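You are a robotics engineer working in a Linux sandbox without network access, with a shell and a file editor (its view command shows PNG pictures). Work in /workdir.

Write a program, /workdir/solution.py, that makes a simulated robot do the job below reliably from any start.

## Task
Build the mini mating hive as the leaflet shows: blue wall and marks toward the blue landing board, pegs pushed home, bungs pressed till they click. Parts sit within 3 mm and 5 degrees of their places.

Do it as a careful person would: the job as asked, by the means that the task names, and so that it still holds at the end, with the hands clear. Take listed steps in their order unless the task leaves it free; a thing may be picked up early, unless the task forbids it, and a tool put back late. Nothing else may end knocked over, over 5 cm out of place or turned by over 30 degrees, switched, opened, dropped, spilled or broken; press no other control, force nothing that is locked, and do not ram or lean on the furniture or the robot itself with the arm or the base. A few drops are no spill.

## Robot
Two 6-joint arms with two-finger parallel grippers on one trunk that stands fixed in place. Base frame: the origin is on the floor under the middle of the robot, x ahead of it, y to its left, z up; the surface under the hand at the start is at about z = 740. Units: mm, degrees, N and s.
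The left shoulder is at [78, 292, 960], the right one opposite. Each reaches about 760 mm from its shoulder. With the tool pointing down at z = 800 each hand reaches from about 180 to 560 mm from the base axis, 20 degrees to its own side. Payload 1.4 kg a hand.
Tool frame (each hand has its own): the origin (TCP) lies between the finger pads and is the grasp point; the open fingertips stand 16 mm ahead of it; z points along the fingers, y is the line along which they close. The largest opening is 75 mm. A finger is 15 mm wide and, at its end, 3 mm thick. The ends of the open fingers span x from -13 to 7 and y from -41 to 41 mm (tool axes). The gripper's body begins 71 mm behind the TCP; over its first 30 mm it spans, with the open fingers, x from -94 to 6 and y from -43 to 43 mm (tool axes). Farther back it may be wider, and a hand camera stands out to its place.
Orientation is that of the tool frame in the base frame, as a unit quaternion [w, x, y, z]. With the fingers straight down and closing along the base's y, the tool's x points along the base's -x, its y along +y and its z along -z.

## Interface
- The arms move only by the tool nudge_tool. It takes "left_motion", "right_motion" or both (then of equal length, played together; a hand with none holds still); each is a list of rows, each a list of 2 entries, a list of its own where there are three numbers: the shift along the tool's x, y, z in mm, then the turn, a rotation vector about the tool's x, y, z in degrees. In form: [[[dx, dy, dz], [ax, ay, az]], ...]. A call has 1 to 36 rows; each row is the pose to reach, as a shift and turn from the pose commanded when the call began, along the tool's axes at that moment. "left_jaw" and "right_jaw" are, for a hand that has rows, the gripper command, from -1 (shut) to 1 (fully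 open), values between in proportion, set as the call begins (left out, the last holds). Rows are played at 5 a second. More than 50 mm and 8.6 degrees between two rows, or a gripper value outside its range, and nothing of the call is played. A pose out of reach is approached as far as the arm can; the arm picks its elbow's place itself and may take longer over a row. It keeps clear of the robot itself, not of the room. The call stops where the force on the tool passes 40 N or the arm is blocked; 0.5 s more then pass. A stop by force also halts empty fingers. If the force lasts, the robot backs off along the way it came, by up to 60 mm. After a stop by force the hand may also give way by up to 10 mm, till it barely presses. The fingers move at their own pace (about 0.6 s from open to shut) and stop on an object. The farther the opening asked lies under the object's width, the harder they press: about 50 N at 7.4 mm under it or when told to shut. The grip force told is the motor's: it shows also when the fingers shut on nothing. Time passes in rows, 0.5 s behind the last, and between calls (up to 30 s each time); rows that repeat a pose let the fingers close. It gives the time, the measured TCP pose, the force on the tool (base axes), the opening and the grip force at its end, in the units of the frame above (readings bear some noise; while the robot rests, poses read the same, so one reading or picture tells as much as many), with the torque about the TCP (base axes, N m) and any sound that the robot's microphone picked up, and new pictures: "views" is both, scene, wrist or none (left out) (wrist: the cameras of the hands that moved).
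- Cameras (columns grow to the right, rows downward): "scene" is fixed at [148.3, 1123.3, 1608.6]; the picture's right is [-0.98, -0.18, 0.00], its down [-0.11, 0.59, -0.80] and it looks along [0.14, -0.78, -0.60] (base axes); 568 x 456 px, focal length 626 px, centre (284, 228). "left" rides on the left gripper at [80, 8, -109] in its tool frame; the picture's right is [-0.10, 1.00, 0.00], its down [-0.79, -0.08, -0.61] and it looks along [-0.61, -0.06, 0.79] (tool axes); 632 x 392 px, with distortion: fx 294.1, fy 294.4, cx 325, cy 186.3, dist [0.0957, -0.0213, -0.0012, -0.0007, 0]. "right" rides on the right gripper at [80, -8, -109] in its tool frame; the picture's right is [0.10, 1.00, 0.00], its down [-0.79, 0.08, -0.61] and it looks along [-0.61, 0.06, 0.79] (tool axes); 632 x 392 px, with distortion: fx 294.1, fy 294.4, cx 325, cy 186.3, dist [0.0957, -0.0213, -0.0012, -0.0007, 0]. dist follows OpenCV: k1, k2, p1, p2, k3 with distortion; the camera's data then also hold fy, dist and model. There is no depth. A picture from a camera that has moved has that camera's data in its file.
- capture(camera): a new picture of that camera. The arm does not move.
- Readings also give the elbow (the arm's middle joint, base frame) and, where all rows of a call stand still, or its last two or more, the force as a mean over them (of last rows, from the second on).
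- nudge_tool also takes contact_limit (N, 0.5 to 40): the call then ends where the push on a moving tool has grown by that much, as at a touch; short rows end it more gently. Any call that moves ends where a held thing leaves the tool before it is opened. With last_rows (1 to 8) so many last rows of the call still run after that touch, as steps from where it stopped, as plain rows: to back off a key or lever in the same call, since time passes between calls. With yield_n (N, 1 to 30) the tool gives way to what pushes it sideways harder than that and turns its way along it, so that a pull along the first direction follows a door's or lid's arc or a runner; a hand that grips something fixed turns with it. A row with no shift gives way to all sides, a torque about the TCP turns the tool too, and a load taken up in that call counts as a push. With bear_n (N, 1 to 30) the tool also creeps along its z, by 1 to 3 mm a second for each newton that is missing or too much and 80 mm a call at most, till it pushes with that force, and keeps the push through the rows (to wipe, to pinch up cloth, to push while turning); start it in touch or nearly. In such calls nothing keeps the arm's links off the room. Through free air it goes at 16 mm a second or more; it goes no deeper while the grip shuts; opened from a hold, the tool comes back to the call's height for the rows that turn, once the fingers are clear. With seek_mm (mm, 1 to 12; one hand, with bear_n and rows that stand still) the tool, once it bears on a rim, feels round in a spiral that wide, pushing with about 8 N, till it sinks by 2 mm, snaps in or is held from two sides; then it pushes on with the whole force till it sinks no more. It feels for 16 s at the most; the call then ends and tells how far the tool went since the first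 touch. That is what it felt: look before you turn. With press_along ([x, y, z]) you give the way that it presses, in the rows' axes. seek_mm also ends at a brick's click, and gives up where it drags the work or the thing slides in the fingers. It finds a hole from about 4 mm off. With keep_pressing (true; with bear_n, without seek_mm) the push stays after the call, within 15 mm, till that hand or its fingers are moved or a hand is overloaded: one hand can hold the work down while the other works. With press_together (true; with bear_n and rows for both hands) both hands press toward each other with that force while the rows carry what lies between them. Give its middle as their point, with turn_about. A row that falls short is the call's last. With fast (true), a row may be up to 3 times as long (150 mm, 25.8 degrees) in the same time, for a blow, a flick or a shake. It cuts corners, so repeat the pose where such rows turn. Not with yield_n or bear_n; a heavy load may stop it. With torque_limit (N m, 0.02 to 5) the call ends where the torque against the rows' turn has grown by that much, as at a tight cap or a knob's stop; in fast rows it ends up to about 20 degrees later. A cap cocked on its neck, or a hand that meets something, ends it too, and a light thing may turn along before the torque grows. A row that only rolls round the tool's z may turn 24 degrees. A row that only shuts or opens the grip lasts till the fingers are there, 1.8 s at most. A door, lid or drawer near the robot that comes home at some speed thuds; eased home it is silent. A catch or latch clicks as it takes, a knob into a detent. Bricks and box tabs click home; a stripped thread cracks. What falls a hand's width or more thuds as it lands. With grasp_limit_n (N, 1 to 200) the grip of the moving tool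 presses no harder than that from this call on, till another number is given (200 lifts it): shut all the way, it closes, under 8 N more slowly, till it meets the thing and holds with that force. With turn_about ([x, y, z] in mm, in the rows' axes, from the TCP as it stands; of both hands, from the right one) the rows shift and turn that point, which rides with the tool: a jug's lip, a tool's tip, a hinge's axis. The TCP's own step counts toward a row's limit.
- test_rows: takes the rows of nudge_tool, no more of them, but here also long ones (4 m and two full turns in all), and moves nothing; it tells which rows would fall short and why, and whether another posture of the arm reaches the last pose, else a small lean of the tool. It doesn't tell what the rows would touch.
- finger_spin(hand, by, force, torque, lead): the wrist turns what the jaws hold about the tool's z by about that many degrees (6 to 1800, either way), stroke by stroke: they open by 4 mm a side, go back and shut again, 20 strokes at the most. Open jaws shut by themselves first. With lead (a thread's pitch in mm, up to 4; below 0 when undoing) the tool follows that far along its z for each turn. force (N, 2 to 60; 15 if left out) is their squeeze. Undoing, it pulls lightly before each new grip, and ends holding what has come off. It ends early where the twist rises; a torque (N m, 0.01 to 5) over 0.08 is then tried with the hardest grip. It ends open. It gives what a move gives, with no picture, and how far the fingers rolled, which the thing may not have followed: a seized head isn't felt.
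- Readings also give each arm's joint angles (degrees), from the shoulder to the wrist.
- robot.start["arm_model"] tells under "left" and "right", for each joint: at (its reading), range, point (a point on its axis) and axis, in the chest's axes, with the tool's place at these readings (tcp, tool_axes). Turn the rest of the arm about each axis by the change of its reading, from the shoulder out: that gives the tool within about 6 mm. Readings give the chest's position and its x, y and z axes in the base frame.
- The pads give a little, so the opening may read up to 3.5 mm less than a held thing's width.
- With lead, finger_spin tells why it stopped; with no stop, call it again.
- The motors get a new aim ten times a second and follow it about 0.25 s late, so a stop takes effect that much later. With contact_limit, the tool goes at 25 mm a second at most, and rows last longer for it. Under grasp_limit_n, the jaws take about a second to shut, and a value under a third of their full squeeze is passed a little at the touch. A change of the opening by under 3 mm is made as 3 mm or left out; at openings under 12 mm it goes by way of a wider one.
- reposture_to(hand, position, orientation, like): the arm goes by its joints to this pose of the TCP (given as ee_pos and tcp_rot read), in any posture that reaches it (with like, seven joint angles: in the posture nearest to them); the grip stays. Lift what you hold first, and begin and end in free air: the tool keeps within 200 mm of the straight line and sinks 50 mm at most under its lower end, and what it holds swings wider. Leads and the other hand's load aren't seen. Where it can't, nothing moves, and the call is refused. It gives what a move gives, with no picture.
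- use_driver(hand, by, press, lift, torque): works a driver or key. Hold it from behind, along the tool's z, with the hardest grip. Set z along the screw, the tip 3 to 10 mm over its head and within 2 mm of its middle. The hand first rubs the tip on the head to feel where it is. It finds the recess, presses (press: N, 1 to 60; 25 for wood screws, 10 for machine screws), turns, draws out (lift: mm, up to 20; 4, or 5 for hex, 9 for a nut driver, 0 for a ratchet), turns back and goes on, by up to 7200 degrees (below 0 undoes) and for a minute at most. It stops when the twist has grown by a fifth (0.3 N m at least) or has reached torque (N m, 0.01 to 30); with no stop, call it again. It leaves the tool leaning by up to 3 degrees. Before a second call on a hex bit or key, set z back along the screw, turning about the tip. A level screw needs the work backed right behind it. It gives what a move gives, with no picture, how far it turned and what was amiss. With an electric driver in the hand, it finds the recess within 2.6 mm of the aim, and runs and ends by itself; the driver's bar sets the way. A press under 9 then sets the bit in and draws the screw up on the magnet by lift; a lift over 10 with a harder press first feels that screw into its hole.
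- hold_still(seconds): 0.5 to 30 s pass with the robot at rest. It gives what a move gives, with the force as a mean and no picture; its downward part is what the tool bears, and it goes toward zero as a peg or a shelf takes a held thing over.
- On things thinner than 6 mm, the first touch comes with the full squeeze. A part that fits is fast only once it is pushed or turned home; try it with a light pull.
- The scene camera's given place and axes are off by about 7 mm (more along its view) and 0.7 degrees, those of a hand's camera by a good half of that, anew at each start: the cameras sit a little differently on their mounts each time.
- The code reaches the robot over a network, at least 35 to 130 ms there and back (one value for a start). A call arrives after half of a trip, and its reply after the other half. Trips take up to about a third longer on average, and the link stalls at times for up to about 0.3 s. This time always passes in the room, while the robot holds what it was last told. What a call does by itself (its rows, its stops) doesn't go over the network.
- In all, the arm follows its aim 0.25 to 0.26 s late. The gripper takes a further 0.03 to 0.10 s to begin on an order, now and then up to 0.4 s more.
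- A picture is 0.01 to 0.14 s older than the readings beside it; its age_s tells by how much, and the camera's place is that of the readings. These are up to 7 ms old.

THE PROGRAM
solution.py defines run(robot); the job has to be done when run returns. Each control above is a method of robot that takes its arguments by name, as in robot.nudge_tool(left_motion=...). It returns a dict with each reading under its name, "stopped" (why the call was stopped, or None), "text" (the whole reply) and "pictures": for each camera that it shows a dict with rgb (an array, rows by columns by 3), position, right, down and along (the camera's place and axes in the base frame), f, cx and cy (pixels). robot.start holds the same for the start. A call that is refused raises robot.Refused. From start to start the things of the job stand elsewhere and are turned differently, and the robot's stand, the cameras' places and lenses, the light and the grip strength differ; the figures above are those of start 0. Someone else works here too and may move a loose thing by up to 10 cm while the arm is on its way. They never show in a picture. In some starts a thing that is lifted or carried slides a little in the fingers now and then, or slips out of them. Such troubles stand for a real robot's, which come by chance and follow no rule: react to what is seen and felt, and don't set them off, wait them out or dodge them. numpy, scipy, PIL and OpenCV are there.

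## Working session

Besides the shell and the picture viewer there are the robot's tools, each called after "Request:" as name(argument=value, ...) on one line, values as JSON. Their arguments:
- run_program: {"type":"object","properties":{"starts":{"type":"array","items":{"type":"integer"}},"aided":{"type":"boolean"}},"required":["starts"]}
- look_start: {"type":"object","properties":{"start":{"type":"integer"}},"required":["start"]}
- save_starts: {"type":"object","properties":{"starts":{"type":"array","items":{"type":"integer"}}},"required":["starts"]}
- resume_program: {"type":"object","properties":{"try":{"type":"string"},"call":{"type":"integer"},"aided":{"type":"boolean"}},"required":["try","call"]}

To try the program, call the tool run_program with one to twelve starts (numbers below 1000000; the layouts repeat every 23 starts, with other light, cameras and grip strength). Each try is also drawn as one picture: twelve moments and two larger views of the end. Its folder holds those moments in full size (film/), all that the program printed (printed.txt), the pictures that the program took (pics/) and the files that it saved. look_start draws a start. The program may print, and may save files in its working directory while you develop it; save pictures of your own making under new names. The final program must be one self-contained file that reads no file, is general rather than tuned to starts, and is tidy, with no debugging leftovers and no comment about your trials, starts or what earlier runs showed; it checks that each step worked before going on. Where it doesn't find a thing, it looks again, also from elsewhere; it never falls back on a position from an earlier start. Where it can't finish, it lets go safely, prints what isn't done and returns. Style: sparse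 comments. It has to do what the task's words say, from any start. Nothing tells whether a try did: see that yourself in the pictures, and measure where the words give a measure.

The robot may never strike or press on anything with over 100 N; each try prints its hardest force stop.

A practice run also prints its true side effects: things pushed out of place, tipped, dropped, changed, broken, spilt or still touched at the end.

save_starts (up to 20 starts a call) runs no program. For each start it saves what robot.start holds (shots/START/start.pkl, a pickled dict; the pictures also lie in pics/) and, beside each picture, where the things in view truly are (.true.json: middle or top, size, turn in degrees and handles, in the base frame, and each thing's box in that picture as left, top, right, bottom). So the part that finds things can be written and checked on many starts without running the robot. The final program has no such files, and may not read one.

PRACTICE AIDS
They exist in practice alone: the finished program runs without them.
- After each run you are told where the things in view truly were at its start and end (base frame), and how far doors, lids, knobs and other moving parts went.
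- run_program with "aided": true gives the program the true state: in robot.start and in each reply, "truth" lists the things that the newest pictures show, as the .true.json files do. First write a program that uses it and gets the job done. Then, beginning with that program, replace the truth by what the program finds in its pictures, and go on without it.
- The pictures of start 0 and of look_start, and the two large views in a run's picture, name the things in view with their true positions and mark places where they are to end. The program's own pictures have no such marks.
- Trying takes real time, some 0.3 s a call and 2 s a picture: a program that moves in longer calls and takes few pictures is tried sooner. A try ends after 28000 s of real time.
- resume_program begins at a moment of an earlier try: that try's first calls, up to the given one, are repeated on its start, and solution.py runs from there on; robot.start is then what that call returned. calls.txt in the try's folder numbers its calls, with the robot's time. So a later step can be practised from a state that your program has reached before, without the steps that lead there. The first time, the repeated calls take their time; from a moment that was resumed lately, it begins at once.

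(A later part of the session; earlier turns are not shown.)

```bash
cd /workdir && cat src/h_hand.py
```

```text
# ---------------------------------------------------------------- moving a hand

STANDOFF = 4.5


def eased(count):
    return (1 - np.cos(np.pi * np.arange(1, count + 1) / count)) / 2


class Trouble(Exception):
    """A step did not go as planned."""


class Mislaid(Trouble):
    def __init__(self, part):
        super().__init__(f"the {part.name} is not where it was thought to be")
        self.part = part


class Hand(ArmModel):
    """A joint slides when its command leads it by its friction, and rests when the command is on it. The friction is learnt on the way."""
    STIFFNESS = np.array([80, 80, 80, 10, 10, 10]) * RAD * 1000
    EXTRA_LAG = np.array([.1, 0, 0, .45, .4, .45])
    SCATTER = np.array([.8, .8, .8, .08, .08, .08])

    def __init__(self, world, name, robot):
        super().__init__(world, name)
        self.robot, self.load, self.width, self.adrift, self.dropped = robot, None, 0., False, False
        self.learnt, self.doubt = np.r_[np.ones(6), np.zeros(7)], np.diag(np.r_[[.13] * 6, [.06] * 6, 0] ** 2)
        world.arms.append(self)
        self.read(robot.start)

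    def read(self, reply):
        super().read(reply)
        self.reply, self.posture = reply, (self.q, self.play, self.opening)

    def take_in(self, reply):
        for hand in self.world.arms:
            hand.read(reply)

    def carry(self, part, width=0.):
        self.load, self.width = part, width or self.width
        self.doubt[12] = self.doubt[:, 12] = 0
        self.learnt[12] = part.shape.weight if part else 0
        self.doubt[12, 12] = (self.learnt[12] / 2) ** 2

    def boxes(self, q, opening=None):
        return arm_boxes(self, q, self.opening if opening is None else opening, self.load and (self.load.shape, self.load.local))

    def motion(self, q, points):
        """How points of the tool frame move for one degree of each joint."""
        twists, points = joint_twists(self.side, q), apply(forward(self.side, q), np.reshape(points, (-1, 3)))
        return twists[:3] + np.cross(twists[3:].T, points[:, None]).transpose(0, 2, 1) * RAD

    def give(self, q, point, force):
        """The lead of the commands that makes a point of the tool push with this force."""
        return force @ self.motion(q, point)[0] / RAD / self.STIFFNESS

    def lead(self, q, ways):
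        """The lead that slides the joints these ways, and how it depends on what is learnt."""
        lever = self.motion(q, [-44, 0, -136])[0, 2] / RAD / 1000
        friction = [.68, .14, .8, .89, .89, .84] + abs(lever) * [0, 4.28, 1.37, 2.26, 2, 0]
        weight = self.give(q, apply(self.load.local, self.load.shape.weight_centre), UP) if self.load else np.zeros(6)
        terms = np.c_[np.diag(ways * friction), np.eye(6), weight]
        return terms @ self.learnt + lever * [0, .61, .76, .45, .5, 0], terms

    def scatter(self, q):
        """Covariance of where the sliding joints end up."""
        J = np.linalg.inv(adjoint(inv(forward(self.side, q))) @ joint_twists(self.side, q)) * self.SCATTER
        return J @ J.T + .07 ** 2 * np.eye(6)

    def nudge(self, rows, opening=None, **options):
        if opening is not None:
            options[self.name + "_jaw"] = float(np.clip(opening / 37.5 - 1, -1, 1))
        options[self.name + "_motion"] = [[row[:3].tolist(), row[3:].tolist()] for row in rows]
        self.take_in(self.robot.nudge_tool(**options))
        return self.reply["stopped"]

    def send(self, commands, opening=None):
        commands = np.clip(commands, Q_MIN - 1.5, Q_MAX + 1.5)
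        if not np.isfinite(commands).all():
            raise Trouble("a pose is out of reach")
        for first in range(0, len(commands), 36):
            part, before = commands[first:first + 36], self.command
            self.command = part[-1]
            try:
                stopped = self.nudge([untwist(inv(forward(self.side, before)) @ T) for T in forward(self.side, part)], None if first else opening, fast=True)
            except self.robot.Refused as reason:
                self.command = before
                raise Trouble(f"the {self.name} arm refused a move: {reason}")
            if stopped:
                self.dropped = "thing" in stopped
                self.lose_track()
                raise Trouble(f"the {self.name} arm stopped: {stopped}")

    def lose_track(self):
        self.command, self.adrift = self.q, True

    def regain_track(self):
        """Makes the command known again; only in free air."""
        if self.adrift:
            self.command, self.adrift, name = self.q, False, self.name
            self.take_in(self.robot.reposture_to(hand=name, position=list(self.reply[name + "_ee_pos"]),
                                                 orientation=list(self.reply[name + "_tcp_rot"]), like=list(self.reply[name + "_joint angles"])))

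    def drive(self, path, opening=None, free=False, extra=0):
        """Goes through these postures, one a row. Joints that would hardly move are left at rest."""
        path = np.vstack([self.link, path])
        if not np.isfinite(path).all():
            raise Trouble("a pose is out of reach")
        path = np.where(np.ptp(path, axis=0) > .06, path, path[0])
        steps = np.diff(np.vstack([path[0], path, path[-1]]), axis=0)
        ways = np.sign(np.where(steps[:-1] != 0, steps[:-1], steps[1:]))
        commands = path + [self.lead(q, way)[0] for q, way in zip(path, ways)] + extra
        commands[1:-1] += self.EXTRA_LAG * (steps[1:-2] + steps[2:-1]) / 2
        self.send(np.vstack([commands, commands[-1]]), opening)
        slid = (ways[-1] != 0) & (ways[-1] * (path[-1] - path[max(len(path) - 4, 0)]) > .15)
        if free and slid.any():
            H, miss = self.lead(path[-1], ways[-1])[1][slid], (path[-1] - self.link)[slid]
            self.doubt += np.diag(np.r_[[.015] * 12, 0] ** 2)
            precision = np.linalg.inv(H @ self.doubt @ H.T + self.scatter(path[-1])[np.ix_(slid, slid)])
            gain = self.doubt @ H.T @ precision / max(1, miss @ precision @ miss / 10)
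            self.learnt, self.doubt = self.learnt + gain @ miss, self.doubt - gain @ H @ self.doubt

    def follow(self, path, opening=None):
        rows = []
        for a, b in zip(path, path[1:]):
            shift, turn = gap(forward(self.side, a), forward(self.side, b))
            rows += [a + (b - a) * share for share in eased(int(max(shift / 40, turn / 9, abs(b - a).max() / 8)) + 3)]
        self.drive(rows, opening)

    def line(self, start, T):
        """Postures that take the tool straight from a posture to a pose."""
        begin = self.tool_at(start)
        shift, turn = gap(begin, T)
        shares = eased(int(np.sqrt(max(shift, 3 * turn))) + 1)
        path = self.angles_for(np.array([blend(begin, T, share) for share in shares]))
        return path + np.outer(1 - shares, start - self.angles_for(begin))

    def glide(self, T, opening=None, free=True):
        self.drive(self.line(self.link, T), opening, free)

    def aim(self, points, goals, axes, slack, usual):
        """Trims the arm until one heavy joint alone would bring points of the tool to their goals along the third axis. Gives that joint's step."""
        for tries in range(9):
            A, b = axes @ self.motion(self.link, points), (goals - apply(self.T, points)) @ axes.T
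            rate, height = A[:, 2].mean(0), -b[:, 2].mean()
            main = abs(rate[:2]).argmax()
            rise = np.eye(6)[main] / rate[main]
            A, b = (A - (A @ rise)[..., None] * rate) / slack[:, None], (b + height * A @ rise) / slack
            say("      aim", abs(b).max(0).round(1), round(height, 1), (usual - self.link + height * rise).round(1))  #dev
            if abs(b).max() < 1 + max(tries - 4, 0) / 4 or tries == 8:
                return -height * rise
            change = self.best_trim(A.reshape(-1, 6) / np.sqrt(len(b)), b.ravel() / np.sqrt(len(b)), usual - self.link, main)
            if not STANDOFF - 1.5 < height + rate @ change < STANDOFF + 2.5:
                change += rise * (STANDOFF - height - rate @ change)
            self.drive([self.link + .7 * change, self.link + change], free=True)

    def best_trim(self, A, b, stray, spared):
        """The change of a few joints that best solves A @ change = b, as each joint that moves adds its scatter."""
        options, scatter = [], self.scatter(self.link)
        for chosen in map(np.array, itertools.product((False, True), repeat=6)):
            if chosen.any() and not chosen[spared]:
                B = A * chosen
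                change = np.linalg.solve(B.T @ B + np.eye(6) / 2, B.T @ b + stray * chosen / 2)
                cost = norm(b - B @ change) ** 2 + (np.trace(B @ scatter @ B.T) + norm(stray - change) ** 2) / 2
                options.append((cost + 9 * (abs(change[chosen]).min() < .07), change))
        return min(options, key=lambda option: option[0])[1]

    def swing(self, point, way):
        """The turn of the wrist that shifts a point of the tool by 1 mm along a way, seen from above."""
        return np.r_[0, 0, 0, np.linalg.solve(self.motion(self.link, point)[0, :2, 3:5], way[:2]), 0]

    def lean_on(self, step, swing, shares):
        """Presses on by a step of the heavy joints while the wrist swings by these shares."""
        q, before = self.link, self.command
        commands = [q + step + swing * share + self.lead(q, np.sign(step + swing * bool(share)))[0] for share in shares]
        self.send(np.array(commands + commands[-1:]))

    def set_jaw(self, opening, **options):
        self.nudge([np.zeros(6)], opening, **options)

    def relax(self):
        self.send([self.link + self.lead(self.link, np.zeros(6))[0]])
```

```bash
cd /workdir && cat src/k_job.py
```

```text
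# ---------------------------------------------------------------- the job

SLIP = np.array([1, .05, 1, .1, 1.5, .1])
RETRIES = np.array([(0, 0), (0, 0), (0, 1.5), (0, -1.5), (1.5, 0), (-1.5, 0)])


class Builder(Site):
    def __init__(self, robot):
        super().__init__(robot)
        self.unfilled, self.seated = list(SEATS), {}

    def holder(self, part):
        return next((hand for hand in self.hands if hand.load is part), None)

    def confirm(self, part, *eyes):
        share = self.look(*eyes)[part]
        if share is not None and share < LIKELY:
            raise Mislaid(part)

    def grasp(self, hand, part, grasp):
        """Closes a hand on a part that lies somewhere or is held by the other hand."""
        def aim(back=0.):
            return part.T @ grasp.pose @ leaning(grasp.lean) @ backed(back)

        giver = self.holder(part)
        eyes = [hand, giver] if giver else [hand]
        self.travel(hand, aim(HOVER), grasp.width + abs(grasp.lean) / 4 + FINGER_PLAY, hand.angles_for(np.array([aim(), pose(60 * UP) @ aim()])))
        part.loosen(SLIP, giver.T) if giver else part.loosen(LOOSE * .5)
        self.confirm(part, *eyes)
        hand.glide(aim(30))
        self.confirm(part, *eyes)
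        for _ in range(3):
            hand.glide(aim())
            miss = gap(hand.T, aim())
            say("   at grasp", untwist(inv(aim()) @ hand.T).round(1))  #dev
            if miss[0] < 1.6 and miss[1] < 1.5:
                break
        if miss[0] > 3.5:
            hand.glide(aim(30), free=False)
            raise Mislaid(part)
        hand.set_jaw(0, grasp_limit_n=7 if grasp.lean else 200)
        say("   width", hand.opening, grasp.width, hand.reply[hand.name + "_gripper_force"])  #dev
        if not -4.5 < hand.opening - grasp.width < 3.5 + abs(grasp.lean) / 3:
            self.release(hand, grasp.width)
            raise Mislaid(part)
        if giver:
            giver.carry(None)
        hand.carry(part, grasp.width)
        in_tool = untwist(inv(aim()) @ hand.T) * [1, 0, 1, 0, 1, 0]
        part.reset(hand.T @ inv(grasp.pose @ twist(in_tool)), [.8, .3, .8, .8, 1.2, .6], hand, hand.T)
        if giver:
            self.release(giver, giver.width)

    def release(self, hand, width):
        hand.relax()
        hand.set_jaw(width + FINGER_PLAY, grasp_limit_n=200)
        hand.glide(hand.T @ backed(HOVER))

    def pick(self, hand, part, grasp):
        out, rack = way_out(part.shape, part.T, UP, self.obstacles(part)), part.parent
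        self.grasp(hand, part, grasp)
        hand.glide(pose(out) @ hand.T, free=False)
        if grasp.lean:
            hand.set_jaw(0, grasp_limit_n=200)
            say("   width", hand.opening)  #dev
        if rack:
            rack.loosen(LYING * 1.5)
        part.loosen(SLIP * 2 + [0, 0, 0, abs(grasp.lean) / 8, 0, 0], hand.T)
        self.check_load(hand, hand)

    def check_load(self, hand, *eyes):
        """Looks how the part sits in the fingers, and from the side if it has shifted."""
        part = hand.load
        part.loosen(SLIP / 2, hand.T)
        views = self.photograph(*eyes)
        share = self.study(views)[part]
        say("   in hand", untwist(part.local).round(1))  #dev
        if share is not None and share < LIKELY:
            slips = [hand.T @ pose([0, 0, z], ry(a)) @ part.local for a in range(-24, 25, 8) for z in (0, 7)]
            views += self.look_round(part, 2)
            found = self.search(part, views, apply(part.T, part.shape.centre), likely=slips)
            if not found or clearance(placed(part.T[None], part.shape.blocks), hand_boxes(hand.T, hand.opening))[0] > 3:
                hand.carry(None)
                hand.set_jaw(hand.width + FINGER_PLAY)
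                raise Mislaid(part)
            part.attach(hand)

    def post_watcher(self, hand, part, poses):
        """Takes the other hand to where it sees the part at the first of these poses and is clear of all of them."""
        other, tools = self.other(hand), poses @ inv(part.local)
        q = hand.angles_for(np.concatenate([tools, tools @ backed(HOVER)]))
        boxes = hand.boxes(np.vstack([q[np.isfinite(q).all(1)], hand.q]))
        scenery = [(part.shape, poses[0]), (hand.shape, tools[0])] + self.scenery(part)
        _, T = self.lookout([other], scenery, [(tools[0] @ hand.mount())[:3, 3]], [(boxes[0].reshape(-1, 4, 4), boxes[1].reshape(-1, 3))])
        if T is None:
            self.park(other)
            return [hand]
        self.travel(other, T)
        return [other, hand]

    def put(self, hand, base, seat, stop=0.):
        """Leads the held part to a seat on a base, lining it up before each gate."""
        part, way, corners = hand.load, seat.way, hand.load.shape.vertices
        axes = np.array([np.cross([0, 1, 0], way), [0, 1, 0], way])
        depths = apply(seat.pose, corners) @ way

        def goal(height=0., aside=(0, 0)):
            return base.T @ pose(np.r_[aside, height] @ axes) @ seat.pose

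        def tool(*where):
            return goal(*where) @ inv(part.local)

        def level():
            return ((apply(part.T, corners) - apply(goal(), corners)) @ base.T[:3, :3] @ way).max()

        def report(word):  #dev
            say("   " + word, round(level(), 1), untwist(inv(base.T @ pose(seat.pose[:3, 3])) @ part.T @ inv(pose(R=seat.pose[:3, :3]))).round(2), "floor", self.floor.T[:3, 3].round(1))  #dev

        def line_up(gate, aside):
            front = corners[(depths < depths.min() + 4.5) | (gate < seat.gates[0])]
            for _ in range(3):
                self.check_load(hand, *eyes)
                report("line")  #dev
                before = hand.link
                step = hand.aim(apply(part.local, front), apply(goal(gate, aside), front), axes @ base.T[:3, :3].T, np.r_[seat.slack, 1.5], hand.angles_for(tool(gate, aside)))
                if abs(hand.link - before).max() < .15:
                    break
            return step

        def enter(gate):
            for aside in RETRIES * seat.slack:
                hand.glide(tool(gate + STANDOFF, aside), free=gate == seat.gates[0] and level() > gate + 9)
                step = line_up(gate, aside)
                arc = hand.link + np.outer([.3, .65, 1, 1], step * (1 + 1.5 / max(level() - gate, 2)))
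                hand.drive(np.vstack([arc, hand.line(arc[-1], tool(max(gate - 7, stop - 2)))]))
                report("entered")  #dev
                if level() < gate - 2.5:
                    return
            raise Trouble(f"the {part.name} does not go in")

        out = way_out(part.shape, goal(), base.T[:3, :3] @ way, self.obstacles(part))
        hover = pose(out) @ goal()
        self.travel(hand, hover @ inv(part.local))
        part.loosen(SLIP * 2, hand.T)
        base.loosen(LYING * 2 * (base is self.floor))
        eyes = self.post_watcher(hand, part, np.array([goal(seat.gates[0] + 3), hover, goal(seat.gates[0] / 2), goal(stop)])) if seat.gates else [hand]
        self.check_load(hand, *eyes)
        for gate in seat.gates:
            enter(gate)
        for depth in (1.5, 4, 7, 10):
            if level() > stop + 1:
                hand.glide(tool(stop - depth), free=False)
                report("lowered")  #dev
        if level() > stop + 2.5:
            raise Trouble(f"the {part.name} is stuck")
        hand.relax()
        hand.set_jaw(hand.width + FINGER_PLAY)
        hand.carry(None)
        part.reset(goal(), [1.2, 1.2, 1 + stop / 4, 1, 1, 1.5], base)
        hand.glide(hand.T @ backed(HOVER))
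        base.loosen(LYING * (base is self.floor))
        self.confirm(part, *eyes)

    def deviation(self, part, seat):
        """How far a part is from a seat: the shift of its middle, and its turn."""
        Ts = inv(seat.pose @ part.shape.turns) @ inv(self.floor.T) @ part.T
        T = Ts[np.trace(Ts, axis1=1, axis2=2).argmax()]
        turn = rotvec(T[:3, :3])
        return norm(apply(T, part.shape.centre) - part.shape.centre), norm(turn[:2] if len(part.shape.turns) > 2 else turn)

    def advance(self, part, seat, aside=False):
        """Takes a part one stage toward its seat, or out of the way. Tells whether it is there."""
        planner, hand = Planner(self, part, seat, self.unfilled), self.holder(part)
        if not hand:
            move = planner.first_move(aside)
            if not move.kind:
                raise Trouble(f"the {part.name} cannot be grasped")
            hand = move.details
            say(" pick", part.name, hand.name, move.kind, round(move.cost, 1), "lean", move.grasp.lean, "w", move.grasp.width, untwist(move.grasp.pose).round())  #dev
            self.pick(hand, part, move.grasp)
        move = planner.next_move(hand, aside)
        say(" move", part.name, hand.name, move.kind, round(move.cost, 1))  #dev
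        if move.kind == "seat":
            drop, turn = move.details
            self.put(hand, self.floor, seat._replace(pose=seat.pose @ turn), drop)
        elif move.kind == "lay":
            self.put(hand, self.room, Seat(part.name, move.details, [], None))
        elif move.kind == "pass":
            self.travel(hand, move.details[0])
            self.grasp(self.other(hand), part, move.details[1])
        else:
            raise Trouble(f"there is no place for the {part.name}")
        return move.kind == ("lay" if aside else "seat")

    def recover(self, trouble):
        say(" TROUBLE", repr(trouble))  #dev
        for hand in self.hands:
            part = hand.load
            if part and (hand.opening < hand.width - 4.5 or hand.dropped):
                hand.carry(None)
                part.attach(None)
                hand.set_jaw(hand.width + FINGER_PLAY)
                trouble = Mislaid(part)
            elif part:
                hand.glide(pose(way_out(part.shape, part.T, UP, self.obstacles(part))) @ hand.T, free=False)
        if isinstance(trouble, Mislaid):
            self.find(trouble.part)

    def choose(self, seat):
        """Of like parts, the one in a hand, or the one that is easiest to seat."""
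        parts = [part for part in self.named(seat.name) if part not in self.seated]
        if len(parts) == 1 or any(map(self.holder, parts)):
            return max(parts, key=lambda part: bool(self.holder(part)))
        return min(parts, key=lambda part: norm(part.T[:2, 3]))

    def bring(self, part, seat, aside=False):
        trouble = None
        for _ in range(8):
            try:
                if trouble:
                    self.recover(trouble)
                trouble = None
                if self.certainty.get(part, 1) < .7 and not self.holder(part):
                    self.find(part)
                    self.certainty[part] = 1
                if self.advance(part, seat, aside):
                    say(" deviation", np.round(self.deviation(part, seat), 1), untwist(inv(self.floor.T @ seat.pose) @ part.T).round(1))  #dev
                    if aside or np.less(self.deviation(part, seat), (2.2, 3.5)).all():
                        return
            except Trouble as new:
                trouble = new
        raise Trouble(f"the {part.name} could not be fitted ({trouble})")

    def in_the_way(self, part, seat):
        """Whether a small part lies on the hive's floor or on another part, or would be out of reach beside the walls."""
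        planner = Planner(self, part, seat, self.unfilled)
        boxes = placed(part.T[None], part.shape.blocks)
        others = [b for b in self.parts + [self.floor] if b is not part and b.known]
        if clearance(boxes, joined([placed(b.T, b.shape.blocks) for b in others]))[0] < 4:
            return True
        now, later = (min(planner.pick_costs(hand, part.T, obstacles)[0].min() for hand in self.hands) for obstacles in (planner.obstacles, planner.at_seat))
        return later > now + 3

    def clear_site(self):
        for part in self.parts[:13:-1]:
            seat = next(s for s in SEATS if s.name == part.name)
            if self.in_the_way(part, seat):
                say("aside", part.name)  #dev
                self.bring(part, seat, True)

    def fill(self, seat):
        part = self.choose(seat)
        self.bring(part, seat)
        self.seated[part] = self.unfilled.pop(0)
```

```bash
cd /workdir && cat src/j_route.py src/g_space.py
```

```text
# ---------------------------------------------------------------- choosing how a part gets to its seat

# pose: in the floor's frame; gates: distances from it at which the part can catch; slack: how far it may be off there, along and across the hive;
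# way: the way out; drops: heights from which it slides home
Seat = collections.namedtuple("Seat", "name pose gates slack way drops", defaults=(UP, (0,)))
SEATS = [Seat("screen", pose([-24, 0, 10]), [5], (.55, .55)),
         *[Seat("long wall", pose([0, y, 1]), [14], (1.5, .3)) for y in (60, -60)],
         Seat("blue wall", pose([-102.5, 0, 15], rz(-90)), [100, 50], (1.5, 1.5)),
         Seat("green wall", pose([102.5, 0, 15], rz(90)), [100, 50], (1.5, 1.5)),
         Seat("partition", pose([54.5, 0, 15], rz(90)), [100, 50], (1.5, 1.5)),
         Seat("cup", pose([78.5, 0, 10], rz(90)), [128, 105, 5], (1, 1.5)),
         Seat("ladder", pose([78.5, 0, 12], rz(90)), [126, 95], (.9, 1.2)),
         *[Seat("frame", pose([x, 0, 37.5], rz(90)), [78, 13], (1.2, 2.5)) for x in NOTCHES],
         Seat("yellow slide", pose([-107.5, 0, 15], rz(-90)), [50], (.6, 2), UP, (0, 14, 28)),
         Seat("white slide", pose([107.5, 0, 15], rz(90)), [50], (.6, 2), UP, (0, 14, 28)),
         Seat("cover", pose([0, 0, 115]), [23], (.5, 1.5)),
         Seat("lid", pose([0, 0, 118]), [20], (.5, 1.5)),
         *[Seat("peg", pose([105 * s, 0, 123], rz(90 + 90 * s)), [23.5], (.6, 1.5), np.array([s, 0, 0])) for s in (-1, 1)],
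         *[Seat("bung", pose([x, y, 138]), [12], (1, 1)) for x, y in COLLARS]]
Grasp = collections.namedtuple("Grasp", "pose width lean", defaults=(0,))
Move = collections.namedtuple("Move", "cost grasp kind details", defaults=(np.inf, None, None, None))
DETOUR = 6.


def cheapest(moves):
    return min([Move(), *moves], key=lambda move: move.cost)


def leaning(angle):
    """A far part is pinched with the hand leaning out; it swings square in the fingers once it is free."""
    return pose([0, 0, 10], rx(angle)) @ pose([0, 0, -10])


def draw(costs, count, replace=False):
    """Indices of cheap entries, with some dearer ones among them."""
    if replace:
        chance = np.exp(costs.min() - costs)
        return rng.choice(len(costs), count, p=chance / chance.sum())
    return np.argsort(costs + rng.uniform(0, 2, len(costs)))[:min(count, np.isfinite(costs).sum())]


def way_out(shape, T, way, obstacles):
    """The shift that takes a part at this pose clear of its surroundings."""
    shifts = np.arange(20, 160, 5.)[:, None] * way + 15 * UP * (1 - way[2])
    return shifts[np.argmax(clearance(placed(np.array([pose(shift) @ T for shift in shifts]), shape.blocks), obstacles, 12) > 11)]


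@functools.lru_cache(None)
def meeting_poses(hand):
    Ts = np.tile(np.eye(4), (6000, 1, 1))
    Ts[:, :3, 3] = rng.uniform([270, -200, 880], [460, 200, 1010], (len(Ts), 3))
    Ts[:, :3, :3] = Rotation.from_euler("ZYZ", rng.uniform([-130, 80, -180], [130, 180, 180], (len(Ts), 3)), degrees=True).as_matrix()
    return Ts[strain(hand.angles_for(Ts)) < 1.5]


class Planner:
    """Weighs three moves for a held part: to its seat, to the other hand, or down on the table for a new grasp."""

    def __init__(self, site, part, seat, unfilled):
        self.site, self.part, self.shape, floor = site, part, part.shape, site.floor.T
        self.poses, self.widths, self.costs = grasps_of(part.shape)
        planned = [placed(floor @ s.pose, site.named(s.name)[0].shape.blocks) for s in unfilled]
        self.obstacles = site.obstacles(part)
        self.at_seat = joined([self.obstacles] + planned[:[s is seat for s in unfilled].index(True)])
        self.at_end = joined([self.obstacles] + planned)
        self.endings = list(itertools.product(seat.drops, part.shape.turns))
        self.goals = np.array([floor @ pose(seat.way * drop) @ seat.pose @ turn for drop, turn in self.endings])
        self.out = way_out(part.shape, floor @ seat.pose, floor[:3, :3] @ seat.way, self.at_seat)
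        self.seating = {hand: self.costs + self.seat_costs(hand, self.poses, self.widths)[0] for hand in site.hands}

    def seat_costs(self, hand, poses, widths):
        drops = np.array([drop for drop, _ in self.endings])
        return hold_costs(hand, self.goals, poses, widths, self.out - drops.max() * UP, self.at_seat, drops / 14)

    def pick_costs(self, hand, T, obstacles, lean=0, chosen=slice(None)):
        return hold_costs(hand, T @ self.shape.turns, self.poses[chosen] @ leaning(lean), self.widths[chosen] + abs(lean) / 4,
                          way_out(self.shape, T, UP, obstacles), obstacles)

    def first_move(self, aside=False):
        """The hand and the move that begins with the best grasp on the lying part."""
        best = Move()
        for lean in (0, 8, -8, 14, -14, 20, -20, 26, -26, 32, -32):
            extra = abs(lean) / 5 + 2 * bool(lean)
            if best.cost < extra + 3:
                break
            options = []
            for hand in self.site.hands:
                costs, turns = self.pick_costs(hand, self.part.T, self.obstacles, lean)
                options.append((hand, costs + extra, turns))
            for detours in (False, True)[aside:]:
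                for hand, costs, turns in options:
                    if detours and best.cost > (costs + self.costs).min() + DETOUR + 2:
                        move = self.detour(hand, self.poses, self.widths, costs + self.costs, aside)
                    else:
                        total = costs + self.seating[hand] + (np.inf if aside else 0)
                        move = Move(total.min(), total.argmin(), "seat")
                    if move.cost < best.cost:
                        k = move.grasp
                        best = move._replace(grasp=Grasp(self.shape.turns[turns[k]] @ self.poses[k], self.widths[k], lean), details=hand)
        return best

    def next_move(self, hand, aside=False):
        """What a hand does best with the part as it now holds it."""
        poses, widths = inv(self.part.local)[None], np.array([hand.width])
        (cost,), (ending,) = self.seat_costs(hand, poses, widths)
        direct = Move(np.inf if aside else cost, 0, "seat", self.endings[ending])
        return direct if direct.cost < DETOUR + 2 else cheapest([direct, self.detour(hand, poses, widths, np.zeros(1), aside)])

    def detour(self, hand, poses, widths, spent, aside):
        return cheapest([self.laying(hand, poses, widths, spent), Move() if aside else self.passing(hand, poses, widths, spent)])

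    def passing(self, giver, poses, widths, spent):
        taker = self.site.other(giver)
        if not np.isfinite(spent.min() + self.seating[taker].min()):
            return Move()
        i, j, k = np.unique([draw(spent / 2, 2500, True), draw(self.seating[taker] / 2, 2500, True), rng.integers(len(self.shape.turns), size=2500)], axis=1)
        between, room = inv(poses[i]) @ self.shape.turns[k] @ self.poses[j], np.full(len(i), 8.)
        room[between[:, 2, 2] > .95 - .5 * (norm(between[:, :3, 3], axis=1) < 70)] = 0
        for width in np.unique(widths[i]):
            for giver_back, taker_back in ((0, 0), (0, 20), (20, 0), (0, HOVER), (HOVER, 0)):
                alive = np.flatnonzero((room > 2.5) & (widths[i] == width))
                room[alive] = np.minimum(room[alive], clearance(hand_boxes(between[alive] @ backed(taker_back), self.widths[j[alive]] + FINGER_PLAY),
                                                                hand_boxes(backed(giver_back), width + FINGER_PLAY), 20) - 5 * (giver_back + taker_back > 20))
        pair_costs = np.where(room > 2.5, spent[i] + self.seating[taker][j] + 8 / np.maximum(room, 1) - 1, np.inf)
        pairs, Ts = draw(pair_costs, 50), meeting_poses(giver)
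        over_hive = np.maximum(1.5 - norm(Ts[:, :2, 3] - self.site.floor.T[:2, 3], axis=1) / 150, 0)
        costs = strain(giver.angles_for(Ts)) + strain(giver.angles_for(Ts @ backed(HOVER))) / 3 + (Ts[:, 2, 3] - 880) / 150 + over_hive
        costs = costs + pair_costs[pairs, None] + reach_costs(taker, (Ts[:, None] @ between[pairs]), self.widths[j[pairs]], 0 * UP).T
        for n, m in zip(*np.unravel_index(draw(costs.ravel() * 4, 60), costs.shape)):
            p, T = pairs[n], Ts[m]
            giving = arm_boxes(giver, giver.angles_for(np.array([T, T @ backed(HOVER)])), widths[i[p]] + FINGER_PLAY)
            taking = arm_boxes(taker, taker.angles_for(np.array([T @ between[p] @ backed(d) for d in (0, HOVER)])), self.widths[j[p]] + FINGER_PLAY)
            load = placed((T @ inv(poses[i[p]]))[None], self.shape.blocks)
            links_only = [(boxes[0][0, -3:], boxes[1][0, -3:]) for boxes in (giving, taking)]
            if min(clearance(boxes, self.obstacles).min() for boxes in (giving, taking, load)) > 22 and min(
                    clearance(taking, links_only[0]).min(), clearance(giving, links_only[1]).min(), clearance(load, joined(links_only))[0]) > 12:
                return Move(costs[n, m] + DETOUR - 1, i[p], "pass", (T, Grasp(self.shape.turns[k[p]] @ self.poses[j[p]], self.widths[j[p]])))
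        return Move()

    def layings(self):
        """Poses on free parts of the table, and an estimate of the cost of going on from each."""
        shape, outline = self.shape, self.site.outline.astype(np.float32)
        spots = np.array([pose([x, y, 0]) for x in range(240, 541, 20) for y in range(-500, 501, 20)
                          if cv2.pointPolygonTest(outline, (x, y), True) > shape.radius + 15])
        free = clearance(placed(spots, extent(0, 0, 0, 0, 880, TABLE_Z + 2)[None]), [part[part_top(self.at_end) > TABLE_Z + 1] for part in self.at_end], 150)
        merit, chosen = np.minimum(free - shape.radius, 75) - norm(abs(spots[:, :2, 3]) - [330, 150], axis=1) / 8, []
        for k in np.argsort(-merit):
            if free[k] > min(shape.radius, 50) + 12 and len(chosen) < 6 and all(norm(spots[k] - spots[c]) > 90 for c in chosen):
                chosen.append(k)
        entries = [(spots[c] @ pose(R=rz(yaw)) @ rest, 15 / tip + (merit.max() - merit[c]) / 60)
                   for c in chosen for rest, tip in shape.rests if tip > 13 for yaw in np.arange(0, 360, 30) + rng.uniform(0, 30)]
        Ts, costs = np.reshape([T for T, _ in entries], (-1, 4, 4)), np.array([cost for _, cost in entries])
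        roomy = clearance(placed(pose(10 * UP) @ Ts, shape.blocks), self.at_end) > 8
        Ts, costs, onward = Ts[roomy], costs[roomy], np.full(roomy.sum(), 3 * DETOUR)
        for hand, turn in itertools.product(self.site.hands, shape.turns[::max(len(shape.turns) // 2, 1)]):
            k = draw(self.seating[hand], 70)
            onward = np.minimum(onward, (reach_costs(hand, (Ts @ turn)[:, None] @ self.poses[k], self.widths[k], 25 * UP) + self.seating[hand][k]).min(1, initial=np.inf))
        return Ts, costs, onward

    def laying(self, hand, poses, widths, spent):
        (Ts, costs, onward), chosen, moves = self.layings, draw(spent, 50), []
        if not len(chosen) or not len(Ts):
            return Move()
        table = reach_costs(hand, Ts[:, None] @ poses[chosen], widths[chosen], 25 * UP) + spent[chosen] + costs[:, None]
        n, k = np.unravel_index(draw(3 * (table + onward[:, None]).ravel(), 400), table.shape)
        here = table[n, k]
        k = chosen[k]
        here += crowding(hand, Ts[n] @ poses[k], widths[k], 25 * UP, self.obstacles)
        order = draw(3 * (here + onward[n]), 400)
        for m in order[np.sort(np.unique(n[order], return_index=True)[1])][:10]:
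            if here[m] + onward[n[m]] + DETOUR + .5 < cheapest(moves).cost:
                later = 3 * DETOUR
                for next_hand in self.site.hands:
                    some = draw(self.seating[next_hand], 150)
                    later = min(later, (self.pick_costs(next_hand, Ts[n[m]], self.at_end, 0, some)[0] + self.seating[next_hand][some]).min(initial=np.inf))
                moves.append(Move(here[m] + later + DETOUR, k[m], "lay", Ts[n[m]]))
        return cheapest(moves)


def part_top(boxes):
    return boxes[0][:, 2, 3] + (abs(boxes[0][:, 2, :3]) * boxes[1]).sum(1)

# ---------------------------------------------------------------- room to move (boxes: their poses and half sizes)

MM_PER_DEGREE = np.array([8, 8, 7, 4, 3.5, 2.5])
LINK_BLOCKS = {1: extent(-42, 42, -45, 45, 140, 300), 2: extent(-42, 245, -42, 42, -38, 95), 3: extent(-75, 75, -42, 42, -110, 40)}
HAND_BLOCKS = np.array([extent(-97, 9, -47, 47, -104, -64), extent(-82, -6, -38, 38, -170, -104),
                        extent(-6, 62, -24, 24, -160, -104), extent(58, 104, -28, 28, -142, -90)])


def finger_blocks():
    z, back, _, outer = np.array(FINGER[::-1]).T
    cuts = [16, 11, 4, -8, -18, -28, -38, -70]
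    return np.array([extent(np.interp(low, z, back), 6.5, 0, np.interp(low, z, outer), low, high) for high, low in zip(cuts, cuts[1:])])


FINGER_BLOCKS = finger_blocks()


def placed(T, blocks):
    boxes = np.repeat(T[..., None, :, :], blocks.shape[-2], -3)
    boxes[..., :3, 3] += (T[..., None, :3, :3] @ blocks[..., :3, None])[..., 0]
    return boxes, np.broadcast_to(blocks[..., 3:], boxes.shape[:-2] + (3,))


def joined(boxes):
    return np.concatenate([T for T, _ in boxes], -3), np.concatenate([half for _, half in boxes], -2)


def hand_boxes(T, opening):
    finger = FINGER_BLOCKS + np.asarray(opening)[..., None, None] * [0, .5, 0, 0, 0, 0]
    return joined([placed(T, finger), placed(T, finger * [1, -1, 1, 1, 1, 1]), placed(T, HAND_BLOCKS)])


def arm_boxes(arm, q, opening, load=None):
    """Boxes of an arm at these motor angles; load is (shape, its pose in the tool)."""
    frames = [arm.base() @ frame for frame in links(arm.side, arm.true_angles(q, 0))]
    boxes = [hand_boxes(frames[6], opening)] + [placed(frames[k], block[None]) for k, block in LINK_BLOCKS.items()]
    return joined(boxes + ([placed(frames[6] @ load[1], load[0].blocks)] if load else []))


def separation(A, a, B, b):
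    """The widest gap between pairs of boxes along any separating axis; negative where they overlap."""
    M = inv(A) @ B
    R, Q, t, i, j = M[:, :3, :3], abs(M[:, :3, :3]), M[:, :3, 3:], [1, 2, 0], [2, 0, 1]
    a, b = a[:, :, None], b[:, None, :]
    faces_a = abs(t) - a - (Q * b).sum(2, keepdims=True)
    faces_b = abs((t * R).sum(1, keepdims=True)) - b - (Q * a).sum(1, keepdims=True)
    edges = abs(t[:, j] * R[:, i] - t[:, i] * R[:, j]) - a[:, i] * Q[:, j] - a[:, j] * Q[:, i] - b[:, :, i] * Q[:, :, j] - b[:, :, j] * Q[:, :, i]
    edges = np.where(Q < .999, edges / np.sqrt(np.maximum(1 - Q * Q, 1e-3)), -1e3)
    return np.maximum(np.maximum(faces_a, faces_b), edges).max((1, 2), initial=-1e3)


def clearance(movers, obstacles, reach=30.):
    """For each row of moving boxes the least gap to the obstacles, up to the reach."""
    (A, a), (B, b), result = movers, obstacles, np.full(len(movers[0]), float(reach))
    span = (abs(B[:, :3, :3]) @ b[..., None])[..., 0] + reach
    for first in range(0, len(A), 200):
        T, half = A[first:first + 200].reshape(-1, 4, 4), a[first:first + 200].reshape(-1, 3)
        size = (abs(T[:, :3, :3]) @ half[..., None])[..., 0]
        low, high = T[:, :3, 3] - size, T[:, :3, 3] + size
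        near = np.flatnonzero(((B[:, :3, 3] + span > np.fmin.reduce(low)) & (B[:, :3, 3] - span < np.fmax.reduce(high))).all(1))
        touching = True
        for k in range(3):
            touching = touching & (B[near, k, 3] + span[near, k] > low[:, k, None]) & (B[near, k, 3] - span[near, k] < high[:, k, None])
        i, j = np.nonzero(touching)
        np.minimum.at(result, first + i // A.shape[1], separation(T[i], half[i], B[near[j]], b[near[j]]))
    return result


def strain(q):
    """How awkward a posture is; infinite where the arm cannot hold it."""
    spare = np.minimum(q - np.maximum(Q_MIN, [-120, -45, 26, -90, 20, -120]), np.minimum(Q_MAX, [120, 120, 170, 90, 160, 120]) - q)
    cost = (np.maximum(1 - spare / [20, 20, 25, 8, 25, 15], 0) ** 2).sum(-1) + (abs(q[..., 4] - 90) / 70) ** 2
    return np.where((spare > .5).all(-1), cost, np.inf)


def find_path(side, start, goal, room):
    """Postures from start to goal between which straight moves keep clear; room gives the clearance of postures."""
    ends = np.array([start, goal])
    cramped = room(ends)

    def free(q):
        ramps = .7 * cramped - 1 + margin / 120 * cdist(q * MM_PER_DEGREE, ends * MM_PER_DEGREE)
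        return room(q) >= np.minimum(ramps.min(1), margin)

    def passable(a, b):
        q = np.linspace(a, b, int(norm((a - b) * MM_PER_DEGREE) / 14) + 3)[1:-1]
        return free(q[len(q) // 6::len(q) // 3 + 1]).all() and free(q).all()

    for count, margin in ((150, 22), (400, 20), (600, 13)):
        if passable(start, goal):
            return ends
        along, size = np.clip(rng.uniform(-.5, 1.5, (count, 1)), 0, 1), rng.uniform(0, count / 250, (count, 1))
        Ts = forward(side, start + along * (goal - start))
        Ts[:, :3, 3] += rng.normal(size=(count, 3)) * 60 * size + rng.uniform(10, 180, (count, 1)) * UP
        nodes = inverse(side, Ts) + rng.normal(size=(count, 6)) * [4, 4, 6, 14, 12, 18] * size
        nodes[:, 3] = np.minimum(nodes[:, 3], 84)
        nodes = nodes[strain(nodes) < 3]
        nodes = np.vstack([ends, nodes[free(nodes)]])
        lengths, proven = cdist(nodes * MM_PER_DEGREE, nodes * MM_PER_DEGREE) ** 1.15 + 150, set()
        for _ in range(count):
            previous, path = dijkstra(lengths, indices=0, return_predecessors=True)[1], [1]
            if previous[1] < 0:
                break
            while path[0]:
                path.insert(0, previous[path[0]])
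            for a, b in zip(path, path[1:]):
                if (a, b) not in proven and not passable(nodes[a], nodes[b]):
                    lengths[a, b] = lengths[b, a] = 0
                    break
                proven.add((a, b))
            else:
                return nodes[path]
    return None


# ---------------------------------------------------------------- grasps

PAD = np.array([(x, 0, z) for z in np.arange(15, -14, -2.) for x in np.arange(5.5, -26, -2) if x > -5.8 - .75 * (16 - z)])
HAND_CORNERS = np.array([(6.5, 0, 16), (-9, 0, 16), (-97, 47, -64), (9, 47, -64), (104, 28, -90)]).T
FINGER_PLAY, HOVER = 9.5, 55.


def backed(distance):
    return pose([0, 0, -distance])


@functools.lru_cache(None)
def grasps_of(shape):
    """Tool poses in the part's frame, with the width they pinch and a cost for how badly they hold."""
    poses, widths, costs = [], [], []
    for (axis, block), angle, flip in itertools.product(shape.grips, range(0, 360, 15), (1, -1)):
        centre, half, y = block[:3], block[3:], np.eye(3)[axis] * flip
        z = rot(np.eye(3)[axis] * angle) @ np.eye(3)[axis - 1]
        x = np.cross(y, z)
        across = abs(x) @ half
        for offset in np.linspace(-across, across, 2 * int(np.clip(across / 3.5, 2, 7)) + 1)[1:-1]:
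            line = centre + offset * x + np.arange(-150, 150.)[:, None] * z
            inside = line[(abs(line - centre) <= half + .01).all(1)]
            for depth in [d for d in (4, 8, 12, 17, 25) if d < len(inside) + 6 and (d > 4 or len(inside) < 8 or half[axis] > 8)]:
                T = pose(inside[0] + (depth - 16) * z, np.c_[x, y, z])
                touch = apply(T, PAD)
                touch = touch[(abs(touch - centre) <= half + .01).all(1)]
                if len(touch) >= 7:
                    lever = norm(touch.mean(0) - shape.weight_centre)
                    poses.append(T)
                    widths.append(2 * half[axis])
                    costs.append(14 / len(touch) + 2 / norm(touch.std(0)) + (lever / 70) ** 2 + .15 * (angle % 90 > 0))
    poses, widths, costs = np.array(poses), np.array(widths), np.array(costs)
    room = np.min([clearance(hand_boxes(poses @ backed(d), widths + FINGER_PLAY), placed(np.eye(4), shape.blocks), 3) for d in (0, 15, 35)], 0)
    keep = (room > 1.2) & (costs < 5)
    return poses[keep], widths[keep], costs[keep]


def reach_costs(hand, tools, widths, out):
    """The strain of holding a part with the tool at these poses, of backing off, and of moving the part by out."""
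    x, y, z, height = (tools[..., 2, k, None] for k in range(4))
    lowest = (height + x * HAND_CORNERS[0] + z * HAND_CORNERS[2] - abs(y) * np.maximum(HAND_CORNERS[1], (widths[:, None] + FINGER_PLAY) / 2 + 3)).min(-1)
    costs, chosen = np.full(lowest.shape, np.inf), (lowest > TABLE_Z + .8) & (z[..., 0] < .5)
    costs[chosen] = strain(hand.angles_for(tools[chosen]))
    chosen = np.isfinite(costs)
    costs[chosen] += (strain(hand.angles_for(tools[chosen] @ backed(HOVER))) + strain(hand.angles_for(pose(out) @ tools[chosen]))) / 3
    return costs


def crowding(hand, tools, widths, out, obstacles):
    """A cost for how little room the hand has at these poses and on its ways to them."""
    room = np.full(len(tools), 8.)
    for ahead, back, extra in ((0, 0, 0), (0, 18, 1), (0, HOVER, 6), (.4, 0, 1), (1, 0, 3)):
        alive = np.flatnonzero(room > .8)
        q = hand.angles_for(pose(ahead * np.asarray(out)) @ tools[alive] @ backed(back))
        room[alive] = np.minimum(room[alive], clearance(arm_boxes(hand, q, widths[alive] + FINGER_PLAY), obstacles, 8 + extra) - extra)
    return np.where(room > .8, 3 / np.maximum(room, .8) - .375, np.inf)


def hold_costs(hand, Ts, poses, widths, out, obstacles, extra=0):
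    """For each grasp the least cost over these alternative poses of the part, and which pose has it."""
    tools = Ts[:, None] @ poses
    costs = reach_costs(hand, tools, widths, out) + np.reshape(extra, (-1, 1))
    i, j = np.nonzero(np.isfinite(costs))
    costs[i, j] += crowding(hand, tools[i, j], widths[j], out, obstacles)
    return costs.min(0), costs.argmin(0)
```

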